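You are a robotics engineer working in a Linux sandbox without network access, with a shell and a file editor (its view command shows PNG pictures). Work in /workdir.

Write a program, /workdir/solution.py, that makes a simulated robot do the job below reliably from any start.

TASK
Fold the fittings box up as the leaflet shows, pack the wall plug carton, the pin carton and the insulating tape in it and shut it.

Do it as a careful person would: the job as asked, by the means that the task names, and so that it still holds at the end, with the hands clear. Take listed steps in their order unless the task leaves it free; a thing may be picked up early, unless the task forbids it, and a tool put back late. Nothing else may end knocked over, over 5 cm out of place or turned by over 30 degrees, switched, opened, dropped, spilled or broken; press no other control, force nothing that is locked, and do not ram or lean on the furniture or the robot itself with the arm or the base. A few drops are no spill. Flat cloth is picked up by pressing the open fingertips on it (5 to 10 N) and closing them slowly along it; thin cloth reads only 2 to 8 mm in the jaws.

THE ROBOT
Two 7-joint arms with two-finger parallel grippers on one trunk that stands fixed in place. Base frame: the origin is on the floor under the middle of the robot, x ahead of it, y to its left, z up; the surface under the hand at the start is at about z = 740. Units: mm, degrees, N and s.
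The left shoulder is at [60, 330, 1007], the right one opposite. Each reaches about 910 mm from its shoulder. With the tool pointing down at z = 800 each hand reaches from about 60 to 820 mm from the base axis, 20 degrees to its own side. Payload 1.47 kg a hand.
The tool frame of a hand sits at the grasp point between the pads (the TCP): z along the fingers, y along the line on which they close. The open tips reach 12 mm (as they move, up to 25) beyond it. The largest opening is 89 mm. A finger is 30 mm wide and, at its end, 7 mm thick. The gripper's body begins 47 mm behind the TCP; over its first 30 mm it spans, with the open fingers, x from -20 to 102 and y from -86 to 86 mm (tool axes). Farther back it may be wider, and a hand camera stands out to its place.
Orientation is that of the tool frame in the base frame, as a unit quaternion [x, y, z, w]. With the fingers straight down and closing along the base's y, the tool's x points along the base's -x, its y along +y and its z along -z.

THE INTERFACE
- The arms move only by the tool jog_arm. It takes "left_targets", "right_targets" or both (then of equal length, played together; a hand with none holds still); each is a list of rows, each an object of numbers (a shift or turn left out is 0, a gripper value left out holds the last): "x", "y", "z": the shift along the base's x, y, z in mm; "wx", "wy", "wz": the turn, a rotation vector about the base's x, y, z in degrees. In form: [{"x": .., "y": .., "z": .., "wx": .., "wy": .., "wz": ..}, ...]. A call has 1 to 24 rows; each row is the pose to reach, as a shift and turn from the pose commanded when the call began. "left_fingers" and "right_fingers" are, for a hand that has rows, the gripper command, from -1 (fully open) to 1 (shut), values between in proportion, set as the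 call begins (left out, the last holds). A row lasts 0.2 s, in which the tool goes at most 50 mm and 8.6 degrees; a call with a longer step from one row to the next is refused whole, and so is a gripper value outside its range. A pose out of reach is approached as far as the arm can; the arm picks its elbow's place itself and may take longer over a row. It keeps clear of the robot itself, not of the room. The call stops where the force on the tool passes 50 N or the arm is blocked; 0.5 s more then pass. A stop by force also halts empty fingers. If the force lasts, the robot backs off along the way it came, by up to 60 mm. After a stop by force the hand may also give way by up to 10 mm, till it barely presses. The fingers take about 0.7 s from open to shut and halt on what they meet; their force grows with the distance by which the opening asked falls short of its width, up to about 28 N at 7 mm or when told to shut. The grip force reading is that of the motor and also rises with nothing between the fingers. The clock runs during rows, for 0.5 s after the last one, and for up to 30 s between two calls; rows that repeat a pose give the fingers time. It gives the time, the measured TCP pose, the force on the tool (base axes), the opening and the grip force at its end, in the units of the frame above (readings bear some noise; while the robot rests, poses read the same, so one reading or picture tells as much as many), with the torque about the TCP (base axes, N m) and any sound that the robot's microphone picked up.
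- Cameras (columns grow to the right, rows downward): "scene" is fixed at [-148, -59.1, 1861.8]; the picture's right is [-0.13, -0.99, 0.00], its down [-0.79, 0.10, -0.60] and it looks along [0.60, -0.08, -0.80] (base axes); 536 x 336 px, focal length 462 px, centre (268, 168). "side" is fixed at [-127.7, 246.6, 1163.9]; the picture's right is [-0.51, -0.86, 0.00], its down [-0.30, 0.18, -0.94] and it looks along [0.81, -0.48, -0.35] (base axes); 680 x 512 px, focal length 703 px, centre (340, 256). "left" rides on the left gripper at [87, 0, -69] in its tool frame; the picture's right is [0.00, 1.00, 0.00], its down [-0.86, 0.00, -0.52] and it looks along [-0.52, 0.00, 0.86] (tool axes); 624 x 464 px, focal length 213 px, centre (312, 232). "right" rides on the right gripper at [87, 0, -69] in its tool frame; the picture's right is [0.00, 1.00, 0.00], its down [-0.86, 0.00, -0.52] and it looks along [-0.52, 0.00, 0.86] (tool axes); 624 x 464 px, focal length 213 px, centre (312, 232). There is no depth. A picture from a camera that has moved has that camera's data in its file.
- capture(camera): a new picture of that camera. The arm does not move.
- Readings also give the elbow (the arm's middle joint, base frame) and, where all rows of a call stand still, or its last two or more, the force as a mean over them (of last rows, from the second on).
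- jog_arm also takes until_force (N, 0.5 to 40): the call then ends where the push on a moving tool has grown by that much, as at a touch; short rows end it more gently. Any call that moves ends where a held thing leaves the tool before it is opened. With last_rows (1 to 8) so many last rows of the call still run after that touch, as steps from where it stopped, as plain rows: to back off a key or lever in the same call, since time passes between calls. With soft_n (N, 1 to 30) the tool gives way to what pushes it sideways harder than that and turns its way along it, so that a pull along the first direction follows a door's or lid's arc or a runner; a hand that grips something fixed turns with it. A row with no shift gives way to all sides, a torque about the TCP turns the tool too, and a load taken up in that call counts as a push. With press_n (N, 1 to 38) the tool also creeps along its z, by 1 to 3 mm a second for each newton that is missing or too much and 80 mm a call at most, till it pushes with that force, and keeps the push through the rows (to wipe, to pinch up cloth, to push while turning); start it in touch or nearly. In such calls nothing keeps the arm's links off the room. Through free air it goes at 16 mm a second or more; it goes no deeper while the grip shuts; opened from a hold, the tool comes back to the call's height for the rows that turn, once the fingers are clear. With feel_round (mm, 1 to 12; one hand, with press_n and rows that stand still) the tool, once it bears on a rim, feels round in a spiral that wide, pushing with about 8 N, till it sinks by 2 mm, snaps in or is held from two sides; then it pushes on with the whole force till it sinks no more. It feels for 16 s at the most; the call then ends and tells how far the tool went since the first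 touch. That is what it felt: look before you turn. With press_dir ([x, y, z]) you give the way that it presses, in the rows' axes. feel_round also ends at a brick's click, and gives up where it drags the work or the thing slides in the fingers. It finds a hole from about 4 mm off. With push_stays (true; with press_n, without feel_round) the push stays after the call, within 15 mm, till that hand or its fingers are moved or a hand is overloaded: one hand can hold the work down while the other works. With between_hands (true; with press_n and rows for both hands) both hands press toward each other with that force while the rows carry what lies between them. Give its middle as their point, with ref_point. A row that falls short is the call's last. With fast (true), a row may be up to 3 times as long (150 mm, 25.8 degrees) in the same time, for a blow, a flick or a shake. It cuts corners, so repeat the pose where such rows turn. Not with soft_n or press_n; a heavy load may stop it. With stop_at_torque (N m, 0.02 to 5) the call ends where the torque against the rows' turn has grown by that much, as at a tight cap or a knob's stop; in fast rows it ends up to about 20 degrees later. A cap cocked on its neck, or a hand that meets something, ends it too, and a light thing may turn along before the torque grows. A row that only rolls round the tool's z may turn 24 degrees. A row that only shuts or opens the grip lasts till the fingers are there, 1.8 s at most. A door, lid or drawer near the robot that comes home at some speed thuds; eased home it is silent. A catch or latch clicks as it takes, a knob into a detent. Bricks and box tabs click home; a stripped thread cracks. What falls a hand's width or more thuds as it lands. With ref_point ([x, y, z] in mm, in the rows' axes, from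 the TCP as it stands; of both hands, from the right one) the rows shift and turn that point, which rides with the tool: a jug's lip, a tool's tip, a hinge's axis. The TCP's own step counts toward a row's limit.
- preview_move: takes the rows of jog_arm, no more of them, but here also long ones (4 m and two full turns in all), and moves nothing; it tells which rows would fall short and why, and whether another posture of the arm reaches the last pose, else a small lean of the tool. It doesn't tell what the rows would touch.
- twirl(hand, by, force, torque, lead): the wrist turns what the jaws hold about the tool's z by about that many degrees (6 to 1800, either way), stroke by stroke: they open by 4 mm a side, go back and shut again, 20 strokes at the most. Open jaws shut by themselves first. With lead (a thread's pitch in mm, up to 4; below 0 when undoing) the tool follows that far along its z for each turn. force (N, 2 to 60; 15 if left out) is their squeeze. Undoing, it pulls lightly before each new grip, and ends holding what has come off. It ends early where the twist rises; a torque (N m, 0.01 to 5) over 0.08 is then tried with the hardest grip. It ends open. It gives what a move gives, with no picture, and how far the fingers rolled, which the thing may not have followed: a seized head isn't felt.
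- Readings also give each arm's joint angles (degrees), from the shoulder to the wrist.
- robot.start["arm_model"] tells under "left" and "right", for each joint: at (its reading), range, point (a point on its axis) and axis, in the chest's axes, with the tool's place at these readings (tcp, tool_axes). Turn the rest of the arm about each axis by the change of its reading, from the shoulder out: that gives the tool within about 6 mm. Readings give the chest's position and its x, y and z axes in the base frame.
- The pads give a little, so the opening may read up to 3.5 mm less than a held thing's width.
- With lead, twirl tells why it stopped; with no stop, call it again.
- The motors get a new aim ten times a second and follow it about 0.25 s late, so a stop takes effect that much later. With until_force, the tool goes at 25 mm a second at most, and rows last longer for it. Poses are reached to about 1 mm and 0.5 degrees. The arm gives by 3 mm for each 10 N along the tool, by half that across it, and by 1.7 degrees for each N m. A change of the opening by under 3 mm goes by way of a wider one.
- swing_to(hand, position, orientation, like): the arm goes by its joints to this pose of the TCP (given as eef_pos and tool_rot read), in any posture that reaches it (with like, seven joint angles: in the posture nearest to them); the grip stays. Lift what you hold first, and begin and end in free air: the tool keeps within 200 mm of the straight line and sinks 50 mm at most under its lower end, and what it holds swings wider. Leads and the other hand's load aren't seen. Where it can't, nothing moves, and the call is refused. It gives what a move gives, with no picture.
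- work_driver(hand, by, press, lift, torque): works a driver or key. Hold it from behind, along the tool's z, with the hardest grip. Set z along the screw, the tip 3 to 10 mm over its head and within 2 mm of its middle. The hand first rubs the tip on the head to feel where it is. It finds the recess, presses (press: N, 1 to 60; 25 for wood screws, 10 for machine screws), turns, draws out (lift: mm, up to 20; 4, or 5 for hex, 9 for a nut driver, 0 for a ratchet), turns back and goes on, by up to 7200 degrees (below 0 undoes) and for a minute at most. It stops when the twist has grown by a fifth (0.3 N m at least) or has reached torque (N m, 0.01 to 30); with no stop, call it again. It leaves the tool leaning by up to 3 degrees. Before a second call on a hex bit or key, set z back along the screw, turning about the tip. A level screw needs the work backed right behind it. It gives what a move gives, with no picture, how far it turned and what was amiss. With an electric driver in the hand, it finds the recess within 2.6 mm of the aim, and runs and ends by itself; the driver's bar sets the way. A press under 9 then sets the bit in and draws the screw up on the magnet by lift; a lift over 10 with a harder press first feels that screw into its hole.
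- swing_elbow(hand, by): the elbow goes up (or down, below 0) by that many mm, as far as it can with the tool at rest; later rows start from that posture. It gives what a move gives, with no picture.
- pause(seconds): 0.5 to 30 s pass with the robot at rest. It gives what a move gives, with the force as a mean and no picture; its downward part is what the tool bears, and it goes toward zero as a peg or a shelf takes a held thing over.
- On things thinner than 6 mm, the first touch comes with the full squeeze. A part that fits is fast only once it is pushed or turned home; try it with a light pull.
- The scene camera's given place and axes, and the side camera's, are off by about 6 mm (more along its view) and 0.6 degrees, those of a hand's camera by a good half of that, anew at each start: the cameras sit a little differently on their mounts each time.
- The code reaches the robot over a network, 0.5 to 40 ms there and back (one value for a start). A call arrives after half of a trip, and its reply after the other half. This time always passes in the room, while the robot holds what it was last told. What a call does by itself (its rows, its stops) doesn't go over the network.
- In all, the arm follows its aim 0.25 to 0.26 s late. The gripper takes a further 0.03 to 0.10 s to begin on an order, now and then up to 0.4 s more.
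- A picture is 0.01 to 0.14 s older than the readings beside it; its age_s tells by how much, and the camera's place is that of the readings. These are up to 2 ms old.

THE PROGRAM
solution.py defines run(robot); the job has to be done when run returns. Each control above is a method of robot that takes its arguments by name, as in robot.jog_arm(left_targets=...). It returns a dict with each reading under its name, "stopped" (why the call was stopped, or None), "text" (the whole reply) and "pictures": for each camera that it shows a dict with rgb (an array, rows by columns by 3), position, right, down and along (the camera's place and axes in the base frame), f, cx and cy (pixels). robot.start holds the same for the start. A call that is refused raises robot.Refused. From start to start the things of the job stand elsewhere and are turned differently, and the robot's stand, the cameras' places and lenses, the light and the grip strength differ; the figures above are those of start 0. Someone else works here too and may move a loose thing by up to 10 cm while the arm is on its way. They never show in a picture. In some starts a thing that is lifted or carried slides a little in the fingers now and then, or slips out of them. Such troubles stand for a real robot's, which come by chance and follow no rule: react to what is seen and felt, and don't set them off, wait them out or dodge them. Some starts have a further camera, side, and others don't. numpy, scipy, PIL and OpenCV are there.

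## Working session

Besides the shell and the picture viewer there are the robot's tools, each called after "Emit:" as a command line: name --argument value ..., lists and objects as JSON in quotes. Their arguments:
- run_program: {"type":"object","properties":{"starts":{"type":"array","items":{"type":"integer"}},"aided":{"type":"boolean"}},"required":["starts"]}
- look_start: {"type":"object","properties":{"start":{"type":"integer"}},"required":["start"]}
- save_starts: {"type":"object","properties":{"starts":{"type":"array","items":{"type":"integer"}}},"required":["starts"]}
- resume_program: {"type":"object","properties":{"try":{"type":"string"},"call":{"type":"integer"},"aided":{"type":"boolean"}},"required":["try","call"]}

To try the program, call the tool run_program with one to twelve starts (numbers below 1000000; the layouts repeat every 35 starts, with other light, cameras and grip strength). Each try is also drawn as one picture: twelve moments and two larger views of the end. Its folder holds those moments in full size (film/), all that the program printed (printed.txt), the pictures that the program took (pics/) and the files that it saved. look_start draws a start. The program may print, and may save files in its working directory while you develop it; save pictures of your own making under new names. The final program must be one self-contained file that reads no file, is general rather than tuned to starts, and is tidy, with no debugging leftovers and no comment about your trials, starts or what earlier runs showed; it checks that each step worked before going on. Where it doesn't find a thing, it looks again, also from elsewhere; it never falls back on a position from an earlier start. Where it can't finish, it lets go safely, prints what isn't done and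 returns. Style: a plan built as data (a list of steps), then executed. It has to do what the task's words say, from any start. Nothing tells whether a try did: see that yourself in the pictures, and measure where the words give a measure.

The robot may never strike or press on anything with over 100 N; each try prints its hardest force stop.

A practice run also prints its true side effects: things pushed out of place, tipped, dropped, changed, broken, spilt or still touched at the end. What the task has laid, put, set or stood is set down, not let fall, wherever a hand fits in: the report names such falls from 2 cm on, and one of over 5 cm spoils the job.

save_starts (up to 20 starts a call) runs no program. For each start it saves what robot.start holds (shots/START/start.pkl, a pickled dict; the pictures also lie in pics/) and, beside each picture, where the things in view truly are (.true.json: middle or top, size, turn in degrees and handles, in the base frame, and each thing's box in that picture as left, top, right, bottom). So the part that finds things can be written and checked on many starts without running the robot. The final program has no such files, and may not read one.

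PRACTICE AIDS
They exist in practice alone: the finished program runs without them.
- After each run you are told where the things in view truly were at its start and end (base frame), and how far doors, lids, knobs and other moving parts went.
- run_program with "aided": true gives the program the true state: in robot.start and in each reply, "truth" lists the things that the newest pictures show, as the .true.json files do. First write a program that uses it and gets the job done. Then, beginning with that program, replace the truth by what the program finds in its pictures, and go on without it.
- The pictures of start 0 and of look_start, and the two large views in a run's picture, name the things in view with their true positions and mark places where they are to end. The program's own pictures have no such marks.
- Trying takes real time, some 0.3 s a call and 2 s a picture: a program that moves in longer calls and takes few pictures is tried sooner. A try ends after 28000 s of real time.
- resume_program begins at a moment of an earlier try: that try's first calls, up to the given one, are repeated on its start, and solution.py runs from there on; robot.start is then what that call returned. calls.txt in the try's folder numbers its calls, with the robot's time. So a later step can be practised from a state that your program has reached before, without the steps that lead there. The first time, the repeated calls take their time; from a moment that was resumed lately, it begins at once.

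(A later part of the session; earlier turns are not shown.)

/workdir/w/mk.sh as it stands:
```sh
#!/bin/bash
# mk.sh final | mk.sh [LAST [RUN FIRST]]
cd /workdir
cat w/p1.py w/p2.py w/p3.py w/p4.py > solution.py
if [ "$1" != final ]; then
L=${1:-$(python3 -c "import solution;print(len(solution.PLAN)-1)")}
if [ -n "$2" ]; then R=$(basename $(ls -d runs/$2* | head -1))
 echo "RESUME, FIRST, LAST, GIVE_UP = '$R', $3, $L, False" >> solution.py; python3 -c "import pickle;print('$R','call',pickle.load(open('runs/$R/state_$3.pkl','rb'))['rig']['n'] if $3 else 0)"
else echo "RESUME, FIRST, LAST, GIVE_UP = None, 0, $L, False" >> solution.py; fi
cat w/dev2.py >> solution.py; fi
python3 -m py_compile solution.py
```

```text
truly, parts that move: fittings box right front ear turns from 90 (shut) to 0 (open) degrees: -0 at the start, -0 to -0 on the way, -0 at the end; fittings box front wall turns from 90 (shut) to 0 (open) degrees: 0 at the start, 0 to 0 on the way, 0 at the end; fittings box right outer wall turns from 90 (shut) to 0 (open) degrees: -0 at the start, -0 to -0 on the way, -0 at the end; fittings box right wall top turns from 90 (shut) to 0 (open) degrees: -0 at the start, -0 to -0 on the way, -0 at the end; fittings box right inner wall turns from 90 (shut) to 0 (open) degrees: -0 at the start, -0 to -0 on the way, -0 at the end; fittings box left front ear turns from 90 (shut) to 0 (open) degrees: -0 at the start, -0 to -0 on the way, -0 at the end; fittings box right back ear turns from 90 (shut) to 0 (open) degrees: 0 at the start, 0 to 0 on the way, 0 at the end; fittings box back wall turns from 90 (shut) to 0 (open) degrees: -0 at the start, -0 to -0 on the way, -0 at the end
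Could not slide the blank to the edge: the left arm finds no way to its work.
Not done: slide the blank to the edge; make room for folding; grip the blank; fold the back wall up; fold the front wall up; fold the left ears in; hold the walls by the left ears; fold the right ears in; roll the right wall; hold the right wall; roll the left wall; set the tray down; pack the wall plug carton; pack the pin carton; pack the insulating tape; fold the right wing in; fold the left wing in; fold the tuck; shut the lid; take the hands away

start 1999: the program ran to its end; ended at 630 s after 349 calls; force stops 0; side effects: none; picture: runs/064_start1999/film.png
truly, at the start (base frame, mm): fittings box middle [551.0, -139.0, 741.0], turned -29.0 degrees; wall plug carton middle [520.0, 159.0, 749.0], turned -156.0 degrees; fittings box inside top [553.0, -136.0, 742.0], turned -29.0 degrees; pin carton middle [898.0, -147.0, 748.0], turned -108.0 degrees; insulating tape middle [444.0, 94.0, 748.0], turned -163.0 degrees; box leaflet middle [808.0, 134.0, 873.0], turned -45.0 degrees; fittings box left lid wing middle [544.0, 36.0, 741.0], turned to 0.0 degrees (shut 90.0, open 0.0); fittings box tuck flap middle [658.0, 51.0, 741.0], turned to -0.0 degrees (shut 90.0, open 0.0); fittings box left front ear middle [429.0, -154.0, 741.0], turned to -0.0 degrees (shut 90.0, open 0.0); fittings box front wall middle [515.0, -204.0, 741.0], turned to 0.0 degrees (shut 90.0, open 0.0); fittings box left outer wall middle [458.0, -87.0, 741.0], turned to -0.0 degrees (shut 90.0, open 0.0); fittings box lid middle [624.0, -10.0, 741.0], turned to -0.0 degrees (shut 90.0, open 0.0); fittings box left wall top middle [433.0, -73.0, 741.0], turned to -0.0 degrees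 (shut 90.0, open 0.0); fittings box left inner wall middle [409.0, -59.0, 741.0], turned to -0.0 degrees (shut 90.0, open 0.0); fittings box left back ear middle [500.0, -27.0, 741.0], turned to 0.0 degrees (shut 90.0, open 0.0); fittings box right front ear middle [602.0, -251.0, 741.0], turned to -0.0 degrees (shut 90.0, open 0.0)
truly, at the end (base frame, mm): fittings box middle [483.0, -77.0, 741.0], turned -72.0 degrees; wall plug carton middle [474.0, -49.0, 751.0], turned -162.0 degrees; fittings box inside top [487.0, -76.0, 742.0], turned -72.0 degrees; pin carton middle [493.0, -105.0, 750.0], turned -162.0 degrees; insulating tape middle [481.0, -56.0, 768.0], turned -154.0 degrees; fittings box right wall top middle [508.0, -152.0, 793.0], turned to 91.9 degrees (shut 90.0, open 0.0); fittings box right front ear middle [479.0, -161.0, 767.0], turned to 89.4 degrees (shut 90.0, open 0.0); fittings box right outer wall middle [508.0, -154.0, 767.0], turned to 89.5 degrees (shut 90.0, open 0.0); fittings box right lid wing middle [504.0, -144.0, 772.0], turned to 95.5 degrees (shut 90.0, open 0.0); fittings box right inner wall middle [507.0, -149.0, 768.0], turned to 87.3 degrees (shut 90.0, open 0.0); fittings box right back ear middle [533.0, -143.0, 765.0], turned to 89.4 degrees (shut 90.0, open 0.0); fittings box front wall middle [435.0, -93.0, 767.0], turned to 85.6 degrees (shut 90.0, open 0.0); fittings box tuck flap middle [439.0, -91.0, 766.0], turned to 88.4 degrees (shut 90.0, open 0.0); fittings box lid middle [483.0, -77.0, 791.0], turned to 91.0 degrees (shut 90.0, open 0.0)
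truly, parts that move: fittings box left lid wing turns from 90 (shut) to 0 (open) degrees: 0 at the start, -0.9 to 166.3 on the way, 96.2 at the end; fittings box tuck flap turns from 90 (shut) to 0 (open) degrees: -0 at the start, -0 to 123.3 on the way, 88.4 at the end; fittings box left front ear turns from 90 (shut) to 0 (open) degrees: -0 at the start, -0 to 161.7 on the way, 89.4 at the end; fittings box front wall turns from 90 (shut) to 0 (open) degrees: 0 at the start, -0.8 to 89.6 on the way, 85.6 at the end; fittings box left outer wall turns from 90 (shut) to 0 (open) degrees: -0 at the start, -0 to 91.3 on the way, 89.5 at the end; fittings box lid turns from 90 (shut) to 0 (open) degrees: -0 at the start, -6.3 to 91 on the way, 91 at the end; fittings box left wall top turns from 90 (shut) to 0 (open) degrees: -0 at the start, -0 to 100.1 on the way, 93.2 at the end; fittings box left inner wall turns from 90 (shut) to 0 (open) degrees: -0 at the start, -0 to 108.2 on the way, 86 at the end
The box is folded, packed and shut.

start 2000: the program ran to its end; ended at 560 s after 320 calls; force stops 0; side effects: none; picture: runs/064_start2000/film.png
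truly, at the start (base frame, mm): fittings box middle [584.0, -100.0, 741.0], turned -83.0 degrees; wall plug carton middle [512.0, 147.0, 749.0], turned 21.0 degrees; fittings box inside top [588.0, -99.0, 742.0], turned -83.0 degrees; pin carton middle [801.0, -147.0, 750.0], turned 23.0 degrees; insulating tape middle [440.0, 55.0, 748.0], turned 42.0 degrees; fittings box left inner wall middle [565.0, 62.0, 741.0], turned to -0.0 degrees (shut 90.0, open 0.0); fittings box right front ear middle [523.0, -207.0, 741.0], turned to 0.0 degrees (shut 90.0, open 0.0); fittings box left front ear middle [500.0, -10.0, 741.0], turned to -0.0 degrees (shut 90.0, open 0.0); fittings box left wall top middle [568.0, 35.0, 741.0], turned to -0.0 degrees (shut 90.0, open 0.0); fittings box front wall middle [510.0, -108.0, 741.0], turned to 0.0 degrees (shut 90.0, open 0.0); fittings box left outer wall middle [571.0, 6.0, 741.0], turned to -0.0 degrees (shut 90.0, open 0.0); fittings box right outer wall middle [596.0, -206.0, 741.0], turned to 0.0 degrees (shut 90.0, open 0.0); fittings box right wall top middle [599.0, -234.0, 741.0], turned to -0.0 degrees (shut 90.0, open 0.0); fittings box right inner wall middle [602.0, -262.0, 741.0], turned to -0.0 degrees (shut 90.0, open 0.0); fittings box left back ear middle [644.0, 7.0, 741.0], turned to 0.0 degrees (shut 90.0, open 0.0); fittings box right back ear middle [667.0, -190.0, 741.0], turned to 0.0 degrees (shut 90.0, open 0.0)
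truly, at the end (base frame, mm): fittings box middle [481.0, -61.0, 741.0], turned -74.0 degrees; wall plug carton middle [470.0, -33.0, 751.0], turned 17.0 degrees; fittings box inside top [485.0, -60.0, 742.0], turned -74.0 degrees; pin carton middle [487.0, -92.0, 750.0], turned 16.0 degrees; insulating tape middle [477.0, -39.0, 768.0], turned 89.0 degrees; fittings box right wall top middle [503.0, -137.0, 793.0], turned to 94.3 degrees (shut 90.0, open 0.0); fittings box right front ear middle [476.0, -145.0, 766.0], turned to 89.4 degrees (shut 90.0, open 0.0); fittings box right outer wall middle [504.0, -139.0, 767.0], turned to 89.5 degrees (shut 90.0, open 0.0); fittings box right lid wing middle [500.0, -129.0, 772.0], turned to 95.9 degrees (shut 90.0, open 0.0); fittings box right inner wall middle [502.0, -134.0, 767.0], turned to 84.9 degrees (shut 90.0, open 0.0); fittings box right back ear middle [529.0, -129.0, 765.0], turned to 89.4 degrees (shut 90.0, open 0.0); fittings box front wall middle [433.0, -75.0, 767.0], turned to 87.7 degrees (shut 90.0, open 0.0); fittings box tuck flap middle [436.0, -75.0, 766.0], turned to 88.5 degrees (shut 90.0, open 0.0); fittings box lid middle [481.0, -61.0, 791.0], turned to 91.0 degrees (shut 90.0, open 0.0)
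truly, parts that move: fittings box left inner wall turns from 90 (shut) to 0 (open) degrees: -0 at the start, -0 to 107.3 on the way, 85.2 at the end; fittings box right front ear turns from 90 (shut) to 0 (open) degrees: 0 at the start, 0 to 161.1 on the way, 89.4 at the end; fittings box left front ear turns from 90 (shut) to 0 (open) degrees: -0 at the start, -0 to 163.4 on the way, 89.4 at the end; fittings box left wall top turns from 90 (shut) to 0 (open) degrees: -0 at the start, -0 to 102.9 on the way, 94 at the end; fittings box front wall turns from 90 (shut) to 0 (open) degrees: 0 at the start, -0.4 to 89.8 on the way, 87.7 at the end; fittings box left outer wall turns from 90 (shut) to 0 (open) degrees: -0 at the start, -0.1 to 90.5 on the way, 89.5 at the end; fittings box right outer wall turns from 90 (shut) to 0 (open) degrees: 0 at the start, -1.2 to 90.7 on the way, 89.5 at the end; fittings box right wall top turns from 90 (shut) to 0 (open) degrees: -0 at the start, -0 to 102.8 on the way, 94.3 at the end
The box is folded, packed and shut.

start 2001: the program ran to its end; ended at 536 s after 310 calls; force stops 0; side effects: none; picture: runs/064_start2001/film.png
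truly, at the start (base frame, mm): fittings box middle [572.0, -157.0, 741.0], turned -66.0 degrees; wall plug carton middle [577.0, 173.0, 749.0], turned -72.0 degrees; fittings box inside top [575.0, -155.0, 742.0], turned -66.0 degrees; pin carton middle [837.0, -320.0, 748.0], turned 124.0 degrees; insulating tape middle [447.0, 52.0, 748.0], turned 167.0 degrees; fittings box right front ear middle [546.0, -277.0, 741.0], turned to -0.0 degrees (shut 90.0, open 0.0); fittings box front wall middle [504.0, -187.0, 741.0], turned to 0.0 degrees (shut 90.0, open 0.0); fittings box left inner wall middle [506.0, -8.0, 741.0], turned to -0.0 degrees (shut 90.0, open 0.0); fittings box right outer wall middle [615.0, -255.0, 741.0], turned to -0.0 degrees (shut 90.0, open 0.0); fittings box right wall top middle [627.0, -281.0, 741.0], turned to -0.0 degrees (shut 90.0, open 0.0); fittings box left wall top middle [517.0, -33.0, 741.0], turned to -0.0 degrees (shut 90.0, open 0.0); fittings box right inner wall middle [638.0, -306.0, 741.0], turned to -0.0 degrees (shut 90.0, open 0.0); fittings box left outer wall middle [528.0, -59.0, 741.0], turned to -0.0 degrees (shut 90.0, open 0.0); fittings box left front ear middle [465.0, -96.0, 741.0], turned to -0.0 degrees (shut 90.0, open 0.0); fittings box left back ear middle [598.0, -37.0, 741.0], turned to 0.0 degrees (shut 90.0, open 0.0); fittings box right back ear middle [679.0, -218.0, 741.0], turned to 0.0 degrees (shut 90.0, open 0.0)
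truly, at the end (base frame, mm): fittings box middle [498.0, -75.0, 741.0], turned -73.0 degrees; wall plug carton middle [486.0, -48.0, 751.0], turned -163.0 degrees; fittings box inside top [502.0, -73.0, 742.0], turned -73.0 degrees; pin carton middle [503.0, -107.0, 750.0], turned -163.0 degrees; insulating tape middle [492.0, -54.0, 768.0], turned -157.0 degrees; fittings box right wall top middle [521.0, -150.0, 793.0], turned to 93.5 degrees (shut 90.0, open 0.0); fittings box right front ear middle [493.0, -158.0, 766.0], turned to 89.4 degrees (shut 90.0, open 0.0); fittings box right outer wall middle [521.0, -152.0, 767.0], turned to 89.5 degrees (shut 90.0, open 0.0); fittings box right lid wing middle [518.0, -143.0, 772.0], turned to 94.4 degrees (shut 90.0, open 0.0); fittings box right inner wall middle [520.0, -147.0, 767.0], turned to 85.7 degrees (shut 90.0, open 0.0); fittings box right back ear middle [546.0, -142.0, 765.0], turned to 89.4 degrees (shut 90.0, open 0.0); fittings box front wall middle [450.0, -89.0, 767.0], turned to 87.0 degrees (shut 90.0, open 0.0); fittings box tuck flap middle [453.0, -88.0, 766.0], turned to 88.5 degrees (shut 90.0, open 0.0); fittings box lid middle [498.0, -75.0, 791.0], turned to 91.0 degrees (shut 90.0, open 0.0)
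truly, parts that move: fittings box right front ear turns from 90 (shut) to 0 (open) degrees: -0 at the start, -0 to 164.7 on the way, 89.4 at the end; fittings box front wall turns from 90 (shut) to 0 (open) degrees: 0 at the start, -0.9 to 90 on the way, 87 at the end; fittings box left inner wall turns from 90 (shut) to 0 (open) degrees: -0 at the start, -0 to 108.6 on the way, 83.5 at the end; fittings box right outer wall turns from 90 (shut) to 0 (open) degrees: -0 at the start, -1.9 to 90.7 on the way, 89.5 at the end; fittings box right wall top turns from 90 (shut) to 0 (open) degrees: -0 at the start, -0.1 to 102.8 on the way, 93.5 at the end; fittings box left wall top turns from 90 (shut) to 0 (open) degrees: -0 at the start, -0 to 103.1 on the way, 95.7 at the end; fittings box right inner wall turns from 90 (shut) to 0 (open) degrees: -0 at the start, -0.1 to 104.9 on the way, 85.7 at the end; fittings box left outer wall turns from 90 (shut) to 0 (open) degrees: -0 at the start, -0.1 to 90.6 on the way, 89.5 at the end
The box is folded, packed and shut.

start 2003: the program ran to its end; ended at 565 s after 320 calls; force stops 0; side effects: none; picture: runs/064_start2003/film.png
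truly, at the start (base frame, mm): fittings box middle [591.0, -179.0, 741.0], turned -77.0 degrees; wall plug carton middle [586.0, 88.0, 749.0], turned 44.0 degrees; fittings box inside top [595.0, -178.0, 742.0], turned -77.0 degrees; pin carton middle [863.0, -161.0, 750.0], turned -144.0 degrees; insulating tape middle [479.0, 159.0, 748.0], turned 133.0 degrees; fittings box right front ear middle [542.0, -292.0, 741.0], turned to -0.0 degrees (shut 90.0, open 0.0); fittings box right outer wall middle [615.0, -283.0, 741.0], turned to 0.0 degrees (shut 90.0, open 0.0); fittings box right wall top middle [621.0, -311.0, 741.0], turned to -0.0 degrees (shut 90.0, open 0.0); fittings box right inner wall middle [627.0, -338.0, 741.0], turned to -0.0 degrees (shut 90.0, open 0.0); fittings box front wall middle [519.0, -195.0, 741.0], turned to 0.0 degrees (shut 90.0, open 0.0); fittings box right back ear middle [684.0, -260.0, 741.0], turned to 0.0 degrees (shut 90.0, open 0.0); fittings box back wall middle [664.0, -162.0, 741.0], turned to -0.0 degrees (shut 90.0, open 0.0); fittings box right lid wing middle [757.0, -235.0, 741.0], turned to 0.0 degrees (shut 90.0, open 0.0); fittings box left front ear middle [498.0, -98.0, 741.0], turned to -0.0 degrees (shut 90.0, open 0.0); fittings box left inner wall middle [555.0, -20.0, 741.0], turned to -0.0 degrees (shut 90.0, open 0.0); fittings box left outer wall middle [568.0, -74.0, 741.0], turned to -0.0 degrees (shut 90.0, open 0.0)
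truly, at the end (base frame, mm): fittings box middle [484.0, -59.0, 741.0], turned -70.0 degrees; wall plug carton middle [471.0, -34.0, 751.0], turned 19.0 degrees; fittings box inside top [487.0, -58.0, 742.0], turned -70.0 degrees; pin carton middle [491.0, -89.0, 750.0], turned -161.0 degrees; insulating tape middle [479.0, -40.0, 768.0], turned 72.0 degrees; fittings box right wall top middle [510.0, -133.0, 793.0], turned to 93.5 degrees (shut 90.0, open 0.0); fittings box right front ear middle [483.0, -143.0, 767.0], turned to 89.4 degrees (shut 90.0, open 0.0); fittings box right outer wall middle [511.0, -135.0, 767.0], turned to 89.5 degrees (shut 90.0, open 0.0); fittings box right lid wing middle [507.0, -125.0, 772.0], turned to 96.3 degrees (shut 90.0, open 0.0); fittings box right inner wall middle [509.0, -130.0, 767.0], turned to 85.7 degrees (shut 90.0, open 0.0); fittings box right back ear middle [536.0, -124.0, 765.0], turned to 89.4 degrees (shut 90.0, open 0.0); fittings box front wall middle [436.0, -76.0, 767.0], turned to 86.3 degrees (shut 90.0, open 0.0); fittings box tuck flap middle [439.0, -75.0, 766.0], turned to 88.5 degrees (shut 90.0, open 0.0); fittings box lid middle [483.0, -59.0, 791.0], turned to 91.0 degrees (shut 90.0, open 0.0)
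truly, parts that move: fittings box right front ear turns from 90 (shut) to 0 (open) degrees: -0 at the start, -0 to 161.3 on the way, 89.4 at the end; fittings box right outer wall turns from 90 (shut) to 0 (open) degrees: 0 at the start, -1.5 to 90.7 on the way, 89.5 at the end; fittings box right wall top turns from 90 (shut) to 0 (open) degrees: -0 at the start, -0.1 to 102.3 on the way, 93.5 at the end; fittings box right inner wall turns from 90 (shut) to 0 (open) degrees: -0 at the start, -0.1 to 108.1 on the way, 85.7 at the end; fittings box front wall turns from 90 (shut) to 0 (open) degrees: 0 at the start, -0.8 to 89.8 on the way, 86.3 at the end; fittings box right back ear turns from 90 (shut) to 0 (open) degrees: 0 at the start, -0.3 to 171.8 on the way, 89.4 at the end; fittings box back wall turns from 90 (shut) to 0 (open) degrees: -0 at the start, -0 to 140.7 on the way, 91.5 at the end; fittings box right lid wing turns from 90 (shut) to 0 (open) degrees: 0 at the start, 0 to 166.5 on the way, 96.3 at the end
The box is folded, packed and shut.

start 2004: the program ran to its end; ended at 257 s after 156 calls; force stops 0; side effects: none; picture: runs/064_start2004/film.png
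truly, at the start (base frame, mm): fittings box middle [527.0, -83.0, 741.0], turned -84.0 degrees; wall plug carton middle [575.0, 154.0, 749.0], turned 127.0 degrees; fittings box inside top [531.0, -82.0, 742.0], turned -84.0 degrees; pin carton middle [837.0, -288.0, 748.0], turned 122.0 degrees; insulating tape middle [513.0, 270.0, 748.0], turned -80.0 degrees; fittings box right inner wall middle [545.0, -245.0, 741.0], turned to -0.0 degrees (shut 90.0, open 0.0); fittings box right wall top middle [542.0, -217.0, 741.0], turned to -0.0 degrees (shut 90.0, open 0.0); fittings box right outer wall middle [539.0, -189.0, 741.0], turned to -0.0 degrees (shut 90.0, open 0.0); fittings box right front ear middle [466.0, -189.0, 741.0], turned to -0.0 degrees (shut 90.0, open 0.0); fittings box right back ear middle [611.0, -173.0, 741.0], turned to 0.0 degrees (shut 90.0, open 0.0); fittings box left inner wall middle [509.0, 79.0, 741.0], turned to -0.0 degrees (shut 90.0, open 0.0); fittings box right lid wing middle [686.0, -157.0, 741.0], turned to 0.0 degrees (shut 90.0, open 0.0); fittings box left wall top middle [512.0, 52.0, 741.0], turned to -0.0 degrees (shut 90.0, open 0.0); fittings box front wall middle [454.0, -91.0, 741.0], turned to 0.0 degrees (shut 90.0, open 0.0); fittings box left front ear middle [444.0, 8.0, 741.0], turned to -0.0 degrees (shut 90.0, open 0.0); fittings box back wall middle [601.0, -75.0, 741.0], turned to -0.0 degrees (shut 90.0, open 0.0)
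truly, at the end (base frame, mm): fittings box middle [470.0, -99.0, 741.0], turned -70.0 degrees; wall plug carton middle [575.0, 154.0, 749.0], turned 127.0 degrees; fittings box inside top [474.0, -98.0, 742.0], turned -70.0 degrees; pin carton middle [837.0, -288.0, 748.0], turned 122.0 degrees; insulating tape middle [513.0, 270.0, 748.0], turned -80.0 degrees; fittings box tuck flap middle [541.0, -74.0, 908.0], turned to 0.4 degrees (shut 90.0, open 0.0); fittings box left lid wing middle [500.0, 9.0, 840.0], turned to -0.9 degrees (shut 90.0, open 0.0); fittings box right lid wing middle [562.0, -163.0, 840.0], turned to 0.4 degrees (shut 90.0, open 0.0); fittings box lid middle [531.0, -77.0, 839.0], turned to -0.0 degrees (shut 90.0, open 0.0); fittings box right inner wall middle [510.0, -209.0, 794.0], turned to 51.5 degrees (shut 90.0, open 0.0); fittings box right front ear middle [453.0, -189.0, 773.0], turned to 90.5 degrees (shut 90.0, open 0.0); fittings box left front ear middle [399.0, -42.0, 773.0], turned to 90.1 degrees (shut 90.0, open 0.0); fittings box left back ear middle [473.0, -15.0, 768.0], turned to 90.0 degrees (shut 90.0, open 0.0); fittings box right back ear middle [527.0, -162.0, 768.0], turned to 90.7 degrees (shut 90.0, open 0.0); fittings box right outer wall middle [506.0, -197.0, 754.0], turned to 29.3 degrees (shut 90.0, open 0.0); fittings box back wall middle [520.0, -81.0, 767.0], turned to 80.9 degrees (shut 90.0, open 0.0)
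truly, parts that move: fittings box right inner wall turns from 90 (shut) to 0 (open) degrees: -0 at the start, -0 to 108.3 on the way, 51.5 at the end; fittings box right wall top turns from 90 (shut) to 0 (open) degrees: -0 at the start, -0 to 72.5 on the way, 35.6 at the end; fittings box right outer wall turns from 90 (shut) to 0 (open) degrees: -0 at the start, -1.5 to 90.6 on the way, 29.3 at the end; fittings box right front ear turns from 90 (shut) to 0 (open) degrees: -0 at the start, -0 to 164.5 on the way, 90.5 at the end; fittings box right back ear turns from 90 (shut) to 0 (open) degrees: 0 at the start, -0.4 to 172 on the way, 90.7 at the end; fittings box left inner wall turns from 90 (shut) to 0 (open) degrees: -0 at the start, -0 to -0 on the way, -0 at the end; fittings box right lid wing turns from 90 (shut) to 0 (open) degrees: 0 at the start, 0 to 0.5 on the way, 0.4 at the end; fittings box left wall top turns from 90 (shut) to 0 (open) degrees: -0 at the start, -0 to -0 on the way, -0 at the end
Could not roll the right wall: the right wall does not lock.
Not done: roll the right wall; hold the right wall; roll the left wall; set the tray down; pack the wall plug carton; pack the pin carton; pack the insulating tape; fold the right wing in; fold the left wing in; fold the tuck; shut the lid; take the hands away

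start 2005: the program ran to its end; ended at 562 s after 322 calls; force stops 0; side effects: none; picture: runs/064_start2005/film.png
truly, at the start (base frame, mm): fittings box middle [639.0, -222.0, 741.0], turned -26.0 degrees; wall plug carton middle [560.0, 21.0, 749.0], turned -146.0 degrees; fittings box inside top [641.0, -218.0, 742.0], turned -26.0 degrees; pin carton middle [872.0, -353.0, 748.0], turned 80.0 degrees; insulating tape middle [510.0, 109.0, 748.0], turned 171.0 degrees; fittings box left front ear middle [518.0, -244.0, 741.0], turned to -0.0 degrees (shut 90.0, open 0.0); fittings box front wall middle [607.0, -288.0, 741.0], turned to 0.0 degrees (shut 90.0, open 0.0); fittings box left outer wall middle [543.0, -175.0, 741.0], turned to -0.0 degrees (shut 90.0, open 0.0); fittings box left wall top middle [517.0, -163.0, 741.0], turned to -0.0 degrees (shut 90.0, open 0.0); fittings box left inner wall middle [493.0, -150.0, 741.0], turned to -0.0 degrees (shut 90.0, open 0.0); fittings box left back ear middle [582.0, -113.0, 741.0], turned to 0.0 degrees (shut 90.0, open 0.0); fittings box left lid wing middle [622.0, -48.0, 741.0], turned to 0.0 degrees (shut 90.0, open 0.0); fittings box right front ear middle [696.0, -331.0, 741.0], turned to -0.0 degrees (shut 90.0, open 0.0); fittings box back wall middle [672.0, -155.0, 741.0], turned to -0.0 degrees (shut 90.0, open 0.0); fittings box right outer wall middle [735.0, -269.0, 741.0], turned to -0.0 degrees (shut 90.0, open 0.0)
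truly, at the end (base frame, mm): fittings box middle [501.0, -78.0, 741.0], turned -72.0 degrees; wall plug carton middle [488.0, -52.0, 751.0], turned -162.0 degrees; fittings box inside top [505.0, -77.0, 742.0], turned -72.0 degrees; pin carton middle [504.0, -111.0, 750.0], turned -163.0 degrees; insulating tape middle [496.0, -55.0, 768.0], turned -171.0 degrees; fittings box right wall top middle [525.0, -153.0, 793.0], turned to 94.3 degrees (shut 90.0, open 0.0); fittings box right front ear middle [497.0, -162.0, 767.0], turned to 89.4 degrees (shut 90.0, open 0.0); fittings box right outer wall middle [526.0, -155.0, 767.0], turned to 89.5 degrees (shut 90.0, open 0.0); fittings box right lid wing middle [522.0, -146.0, 772.0], turned to 94.4 degrees (shut 90.0, open 0.0); fittings box right inner wall middle [524.0, -150.0, 767.0], turned to 84.9 degrees (shut 90.0, open 0.0); fittings box right back ear middle [551.0, -145.0, 765.0], turned to 89.4 degrees (shut 90.0, open 0.0); fittings box front wall middle [453.0, -93.0, 767.0], turned to 85.6 degrees (shut 90.0, open 0.0); fittings box tuck flap middle [456.0, -92.0, 766.0], turned to 88.4 degrees (shut 90.0, open 0.0); fittings box lid middle [501.0, -78.0, 791.0], turned to 91.0 degrees (shut 90.0, open 0.0)
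truly, parts that move: fittings box left front ear turns from 90 (shut) to 0 (open) degrees: -0 at the start, -0 to 164 on the way, 89.4 at the end; fittings box front wall turns from 90 (shut) to 0 (open) degrees: 0 at the start, -0.8 to 88.9 on the way, 85.6 at the end; fittings box left outer wall turns from 90 (shut) to 0 (open) degrees: -0 at the start, -0.5 to 90.9 on the way, 89.5 at the end; fittings box left wall top turns from 90 (shut) to 0 (open) degrees: -0 at the start, -0 to 101.7 on the way, 93 at the end; fittings box left inner wall turns from 90 (shut) to 0 (open) degrees: -0 at the start, -0.1 to 107.2 on the way, 86.2 at the end; fittings box left back ear turns from 90 (shut) to 0 (open) degrees: 0 at the start, 0 to 160 on the way, 89.4 at the end; fittings box left lid wing turns from 90 (shut) to 0 (open) degrees: 0 at the start, -1 to 163.1 on the way, 94.4 at the end; fittings box right front ear turns from 90 (shut) to 0 (open) degrees: -0 at the start, -0 to 161.6 on the way, 89.4 at the end
The box is folded, packed and shut.

start 2016: the program ran to its end; ended at 556 s after 308 calls; force stops 0; side effects: none; picture: runs/064_start2016/film.png
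truly, at the start (base frame, mm): fittings box middle [596.0, -26.0, 741.0], turned -90.0 degrees; wall plug carton middle [745.0, 224.0, 749.0], turned 44.0 degrees; fittings box inside top [600.0, -26.0, 742.0], turned -90.0 degrees; pin carton middle [730.0, -273.0, 748.0], turned -117.0 degrees; insulating tape middle [637.0, 209.0, 748.0], turned 174.0 degrees; fittings box right front ear middle [523.0, -125.0, 741.0], turned to -0.0 degrees (shut 90.0, open 0.0); fittings box right inner wall middle [595.0, -189.0, 741.0], turned to -0.0 degrees (shut 90.0, open 0.0); fittings box right wall top middle [595.0, -161.0, 741.0], turned to -0.0 degrees (shut 90.0, open 0.0); wide washer middle [560.0, -403.0, 759.0], turned 0.0 degrees; fittings box right outer wall middle [595.0, -133.0, 741.0], turned to -0.0 degrees (shut 90.0, open 0.0); fittings box left front ear middle [523.0, 73.0, 741.0], turned to -0.0 degrees (shut 90.0, open 0.0); fittings box left inner wall middle [596.0, 137.0, 741.0], turned to -0.0 degrees (shut 90.0, open 0.0); fittings box left wall top middle [596.0, 109.0, 741.0], turned to -0.0 degrees (shut 90.0, open 0.0); wide washer middle [560.0, -458.0, 759.0], turned 0.0 degrees; fittings box left outer wall middle [596.0, 81.0, 741.0], turned to -0.0 degrees (shut 90.0, open 0.0); fittings box front wall middle [521.0, -26.0, 741.0], turned to 0.0 degrees (shut 90.0, open 0.0)
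truly, at the end (base frame, mm): fittings box middle [551.0, -3.0, 741.0], turned -87.0 degrees; wall plug carton middle [543.0, 25.0, 751.0], turned 3.0 degrees; fittings box inside top [555.0, -3.0, 742.0], turned -87.0 degrees; pin carton middle [547.0, -34.0, 750.0], turned 3.0 degrees; insulating tape middle [552.0, 21.0, 768.0], turned 166.0 degrees; wide washer middle [560.0, -403.0, 759.0], turned 0.0 degrees; wide washer middle [560.0, -458.0, 759.0], turned 0.0 degrees; wide washer middle [560.0, -513.0, 759.0], turned 0.0 degrees; washer holder middle [560.0, -485.0, 751.0], turned -90.0 degrees; wide washer middle [560.0, -568.0, 759.0], turned 0.0 degrees; dome nut middle [560.0, -650.0, 748.0], turned 0.0 degrees; shelf bracket middle [699.0, -395.0, 780.0], turned -86.0 degrees; fittings box right wall top middle [555.0, -82.0, 793.0], turned to 92.6 degrees (shut 90.0, open 0.0); dome nut middle [560.0, -697.0, 748.0], turned 25.0 degrees; fittings box left wall top middle [548.0, 76.0, 793.0], turned to 92.7 degrees (shut 90.0, open 0.0); fittings box right front ear middle [526.0, -83.0, 766.0], turned to 89.4 degrees (shut 90.0, open 0.0)
truly, parts that move: fittings box right front ear turns from 90 (shut) to 0 (open) degrees: -0 at the start, -0 to 166.4 on the way, 89.4 at the end; fittings box right inner wall turns from 90 (shut) to 0 (open) degrees: -0 at the start, -0 to 107.5 on the way, 86.6 at the end; fittings box right wall top turns from 90 (shut) to 0 (open) degrees: -0 at the start, -0 to 102.4 on the way, 92.6 at the end; fittings box right outer wall turns from 90 (shut) to 0 (open) degrees: -0 at the start, -1.4 to 90.7 on the way, 89.4 at the end; fittings box left front ear turns from 90 (shut) to 0 (open) degrees: -0 at the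 start, -0 to 164.5 on the way, 89.4 at the end; fittings box left inner wall turns from 90 (shut) to 0 (open) degrees: -0 at the start, -0 to 108.9 on the way, 86.5 at the end; fittings box left wall top turns from 90 (shut) to 0 (open) degrees: -0 at the start, -0 to 103 on the way, 92.7 at the end; fittings box left outer wall turns from 90 (shut) to 0 (open) degrees: -0 at the start, -0.2 to 90.6 on the way, 89.5 at the end
The box is folded, packed and shut.

start 2019: the program ran to its end; ended at 549 s after 309 calls; force stops 0; side effects: none; picture: runs/064_start2019/film.png
truly, at the start (base frame, mm): fittings box middle [551.0, -164.0, 741.0], turned -62.0 degrees; wall plug carton middle [352.0, -36.0, 749.0], turned -157.0 degrees; fittings box inside top [555.0, -162.0, 742.0], turned -62.0 degrees; pin carton middle [797.0, -291.0, 748.0], turned -22.0 degrees; insulating tape middle [518.0, 180.0, 748.0], turned 52.0 degrees; fittings box left inner wall middle [474.0, -21.0, 741.0], turned to -0.0 degrees (shut 90.0, open 0.0); fittings box left wall top middle [487.0, -45.0, 741.0], turned to -0.0 degrees (shut 90.0, open 0.0); fittings box left outer wall middle [500.0, -70.0, 741.0], turned to -0.0 degrees (shut 90.0, open 0.0); fittings box right front ear middle [534.0, -286.0, 741.0], turned to -0.0 degrees (shut 90.0, open 0.0); fittings box front wall middle [486.0, -199.0, 741.0], turned to 0.0 degrees (shut 90.0, open 0.0); fittings box left back ear middle [568.0, -42.0, 741.0], turned to 0.0 degrees (shut 90.0, open 0.0); fittings box left front ear middle [440.0, -111.0, 741.0], turned to -0.0 degrees (shut 90.0, open 0.0); fittings box right outer wall middle [602.0, -258.0, 741.0], turned to -0.0 degrees (shut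 90.0, open 0.0); fittings box left lid wing middle [639.0, -13.0, 741.0], turned to 0.0 degrees (shut 90.0, open 0.0); fittings box right wall top middle [615.0, -283.0, 741.0], turned to -0.0 degrees (shut 90.0, open 0.0); fittings box right inner wall middle [628.0, -308.0, 741.0], turned to -0.0 degrees (shut 90.0, open 0.0)
truly, at the end (base frame, mm): fittings box middle [472.0, -120.0, 741.0], turned -68.0 degrees; wall plug carton middle [460.0, -92.0, 751.0], turned 22.0 degrees; fittings box inside top [476.0, -119.0, 742.0], turned -68.0 degrees; pin carton middle [480.0, -152.0, 750.0], turned 22.0 degrees; insulating tape middle [467.0, -98.0, 768.0], turned 53.0 degrees; fittings box right wall top middle [501.0, -193.0, 793.0], turned to 94.3 degrees (shut 90.0, open 0.0); fittings box right front ear middle [474.0, -204.0, 767.0], turned to 89.4 degrees (shut 90.0, open 0.0); fittings box right outer wall middle [502.0, -196.0, 767.0], turned to 89.5 degrees (shut 90.0, open 0.0); fittings box right lid wing middle [497.0, -186.0, 772.0], turned to 96.2 degrees (shut 90.0, open 0.0); fittings box right inner wall middle [500.0, -191.0, 767.0], turned to 84.9 degrees (shut 90.0, open 0.0); fittings box right back ear middle [526.0, -183.0, 765.0], turned to 89.4 degrees (shut 90.0, open 0.0); fittings box front wall middle [425.0, -139.0, 767.0], turned to 86.1 degrees (shut 90.0, open 0.0); fittings box tuck flap middle [428.0, -138.0, 766.0], turned to 88.4 degrees (shut 90.0, open 0.0); fittings box lid middle [472.0, -120.0, 791.0], turned to 91.0 degrees (shut 90.0, open 0.0); fittings box back wall middle [516.0, -103.0, 767.0], turned to 91.5 degrees (shut 90.0, open 0.0); fittings box left wall top middle [443.0, -47.0, 793.0], turned to 92.2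 degrees (shut 90.0, open 0.0)
truly, parts that move: fittings box left inner wall turns from 90 (shut) to 0 (open) degrees: -0 at the start, -0.1 to 107.9 on the way, 87 at the end; fittings box left wall top turns from 90 (shut) to 0 (open) degrees: -0 at the start, -0.1 to 101.4 on the way, 92.2 at the end; fittings box left outer wall turns from 90 (shut) to 0 (open) degrees: -0 at the start, -0.1 to 90.9 on the way, 89.5 at the end; fittings box right front ear turns from 90 (shut) to 0 (open) degrees: -0 at the start, -0 to 161.9 on the way, 89.4 at the end; fittings box front wall turns from 90 (shut) to 0 (open) degrees: 0 at the start, -0.8 to 89.5 on the way, 86.1 at the end; fittings box left back ear turns from 90 (shut) to 0 (open) degrees: 0 at the start, 0 to 157.3 on the way, 89.4 at the end; fittings box left front ear turns from 90 (shut) to 0 (open) degrees: -0 at the start, -0 to 164.2 on the way, 89.4 at the end; fittings box right outer wall turns from 90 (shut) to 0 (open) degrees: -0 at the start, -1.6 to 90.7 on the way, 89.5 at the end
The box is folded, packed and shut.

start 2029: the program ran to its end; ended at 570 s after 323 calls; force stops 0; side effects: none; picture: runs/064_start2029/film.png
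truly, at the start (base frame, mm): fittings box middle [516.0, -188.0, 741.0], turned -58.0 degrees; wall plug carton middle [509.0, 18.0, 749.0], turned 131.0 degrees; fittings box inside top [519.0, -186.0, 742.0], turned -58.0 degrees; pin carton middle [780.0, -250.0, 748.0], turned -180.0 degrees; insulating tape middle [494.0, 154.0, 748.0], turned -97.0 degrees; fittings box left inner wall middle [431.0, -49.0, 741.0], turned to -0.0 degrees (shut 90.0, open 0.0); fittings box left wall top middle [445.0, -73.0, 741.0], turned to -0.0 degrees (shut 90.0, open 0.0); fittings box left back ear middle [526.0, -66.0, 741.0], turned to 0.0 degrees (shut 90.0, open 0.0); fittings box left lid wing middle [595.0, -32.0, 741.0], turned to 0.0 degrees (shut 90.0, open 0.0); fittings box left outer wall middle [460.0, -97.0, 741.0], turned to -0.0 degrees (shut 90.0, open 0.0); fittings box front wall middle [453.0, -227.0, 741.0], turned to 0.0 degrees (shut 90.0, open 0.0); fittings box left front ear middle [402.0, -142.0, 741.0], turned to -0.0 degrees (shut 90.0, open 0.0); fittings box right front ear middle [506.0, -311.0, 741.0], turned to -0.0 degrees (shut 90.0, open 0.0); fittings box back wall middle [579.0, -149.0, 741.0], turned to -0.0 degrees (shut 90.0, open 0.0); fittings box lid middle [642.0, -111.0, 741.0], turned to -0.0 degrees (shut 90.0, open 0.0); box leaflet middle [797.0, 75.0, 873.0], turned -45.0 degrees
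truly, at the end (base frame, mm): fittings box middle [450.0, -109.0, 741.0], turned -70.0 degrees; wall plug carton middle [437.0, -81.0, 751.0], turned 20.0 degrees; fittings box inside top [454.0, -107.0, 742.0], turned -70.0 degrees; pin carton middle [456.0, -140.0, 750.0], turned -161.0 degrees; insulating tape middle [446.0, -86.0, 768.0], turned -25.0 degrees; fittings box right wall top middle [477.0, -183.0, 793.0], turned to 94.5 degrees (shut 90.0, open 0.0); fittings box right front ear middle [449.0, -193.0, 767.0], turned to 89.4 degrees (shut 90.0, open 0.0); fittings box right outer wall middle [478.0, -185.0, 767.0], turned to 89.5 degrees (shut 90.0, open 0.0); fittings box right lid wing middle [474.0, -176.0, 772.0], turned to 94.4 degrees (shut 90.0, open 0.0); fittings box right inner wall middle [476.0, -180.0, 767.0], turned to 84.7 degrees (shut 90.0, open 0.0); fittings box right back ear middle [502.0, -173.0, 765.0], turned to 89.4 degrees (shut 90.0, open 0.0); fittings box front wall middle [402.0, -126.0, 767.0], turned to 85.7 degrees (shut 90.0, open 0.0); fittings box tuck flap middle [406.0, -125.0, 766.0], turned to 88.4 degrees (shut 90.0, open 0.0); fittings box lid middle [450.0, -109.0, 791.0], turned to 91.0 degrees (shut 90.0, open 0.0); fittings box back wall middle [495.0, -93.0, 767.0], turned to 91.5 degrees (shut 90.0, open 0.0); fittings box left wall top middle [423.0, -35.0, 793.0], turned to 93.9 degrees (shut 90.0, open 0.0)
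truly, parts that move: fittings box left inner wall turns from 90 (shut) to 0 (open) degrees: -0 at the start, -0 to 105.9 on the way, 85.2 at the end; fittings box left wall top turns from 90 (shut) to 0 (open) degrees: -0 at the start, -0 to 100.7 on the way, 93.9 at the end; fittings box left back ear turns from 90 (shut) to 0 (open) degrees: 0 at the start, 0 to 158.8 on the way, 89.4 at the end; fittings box left lid wing turns from 90 (shut) to 0 (open) degrees: 0 at the start, -0.8 to 163.9 on the way, 94.8 at the end; fittings box left outer wall turns from 90 (shut) to 0 (open) degrees: -0 at the start, -0 to 91.1 on the way, 89.5 at the end; fittings box front wall turns from 90 (shut) to 0 (open) degrees: 0 at the start, -0.8 to 89.1 on the way, 85.7 at the end; fittings box left front ear turns from 90 (shut) to 0 (open) degrees: -0 at the start, -0 to 164.1 on the way, 89.4 at the end; fittings box right front ear turns from 90 (shut) to 0 (open) degrees: -0 at the start, -0 to 158.3 on the way, 89.4 at the end
The box is folded, packed and shut.
```

```bash
cd /workdir
ls runs/064_start2004 runs/064_start2004/pics | head -80; cat runs/064_start1998/calls.txt | cut -c1-200
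```

```text
runs/064_start2004:
calls.txt
film
film.png
pics
printed.txt
solution.py

runs/064_start2004/pics:
000_left.json
000_left.png
000_right.json
000_right.png
000_scene.json
000_scene.png
000_side.json
000_side.png
005_right.json
005_right.png
009_right.json
009_right.png
014_left.json
014_left.png
017_left.json
017_left.png
024_right.json
024_right.png
032_right.json
032_right.png
039_right.json
039_right.png
046_right.json
046_right.png
056_left.json
056_left.png
075_left.json
075_left.png
077_left.json
077_left.png
086_left.json
086_left.png
087_right.json
087_right.png
100_left.json
100_left.png
101_right.json
101_right.png
116_left.json
116_left.png
117_right.json
117_right.png
128_left.json
128_left.png
129_right.json
129_right.png
134_left.json
134_left.png
135_right.json
135_right.png
1 4.0 s swing_to
2 9.0 s swing_to
3 10.3 s jog_arm
4 10.3 s capture
5 13.7 s swing_to
6 14.4 s jog_arm
7 14.5 s capture
8 16.3 s swing_to
9 18.9 s swing_to
10 21.0 s jog_arm
11 21.0 s capture
12 24.4 s swing_to
13 25.1 s jog_arm
14 25.1 s capture
15 27.5 s swing_to
16 54.3 s jog_arm
17 55.2 s jog_arm
```

View /workdir/runs/064_start2004/film.png

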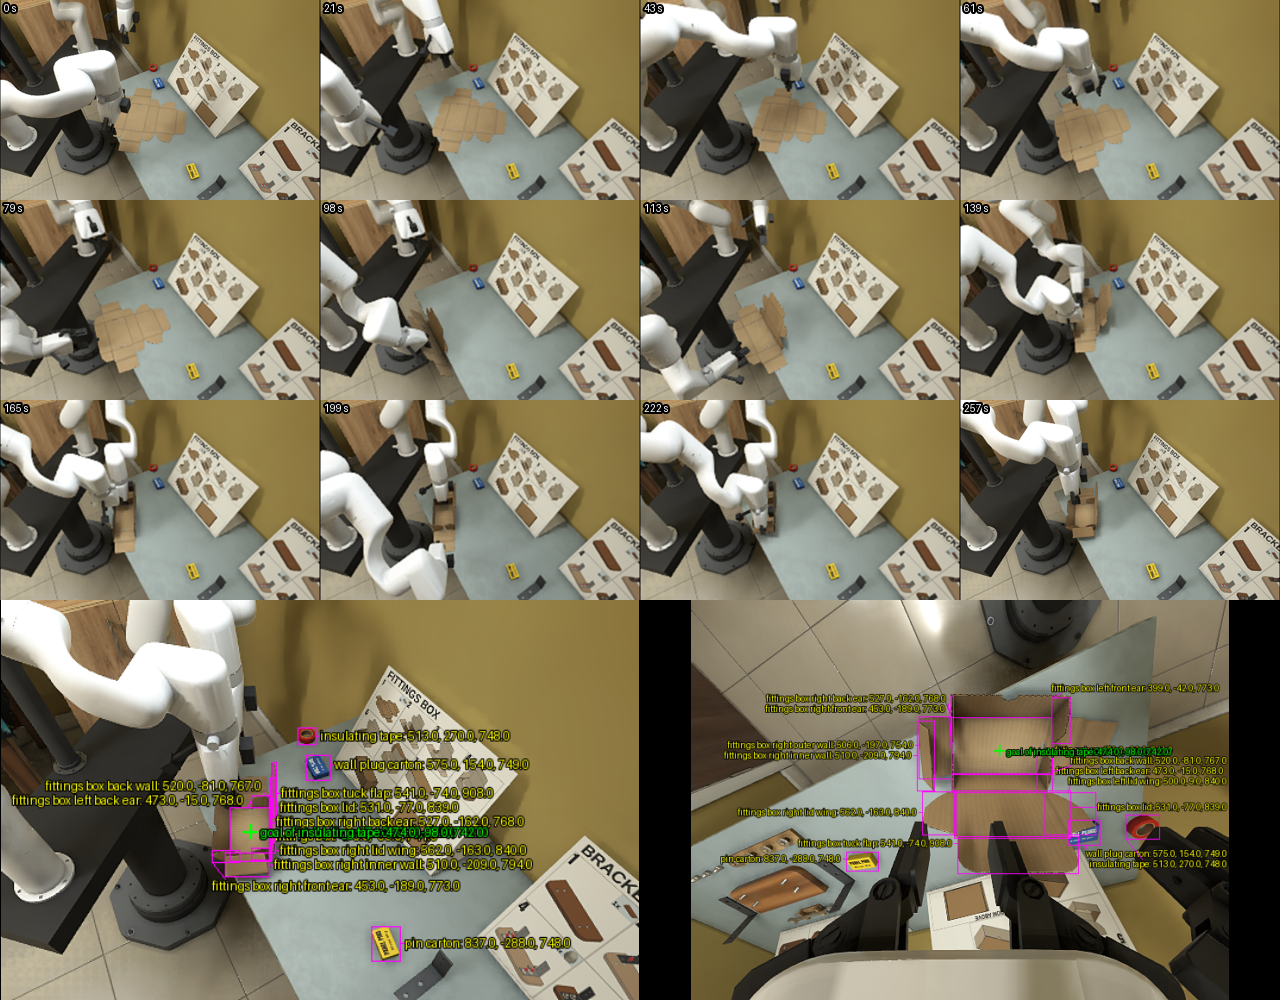

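```bash
cd /workdir; w/mk.sh 11; tail -3 runs/064_start2004/calls.txt; grep -c . runs/064_start2004/calls.txt; sed -n '128,156p' runs/064_start2004/calls.txt | tr '\n' ';' | cut -c1-1500
```

```text
153 251.1 s jog_arm
154 254.2 s jog_arm
155 257.1 s jog_arm
155
128 221.6 s jog_arm;129 222.4 s jog_arm;130 223.1 s jog_arm;131 224.3 s jog_arm;132 225.0 s jog_arm;133 230.9 s jog_arm;134 232.2 s jog_arm;135 233.2 s pause;136 233.9 s jog_arm;137 234.7 s jog_arm;138 236.0 s jog_arm;139 236.8 s jog_arm;140 238.0 s jog_arm;141 239.3 s jog_arm;142 240.5 s jog_arm;143 241.3 s jog_arm;144 242.5 s jog_arm;145 243.2 s jog_arm;146 244.1 s jog_arm;147 245.0 s jog_arm;148 245.7 s jog_arm;149 247.0 s jog_arm;150 247.7 s jog_arm;151 248.9 s jog_arm;152 250.2 s jog_arm;153 251.1 s jog_arm;154 254.2 s jog_arm;155 257.1 s jog_arm;
```

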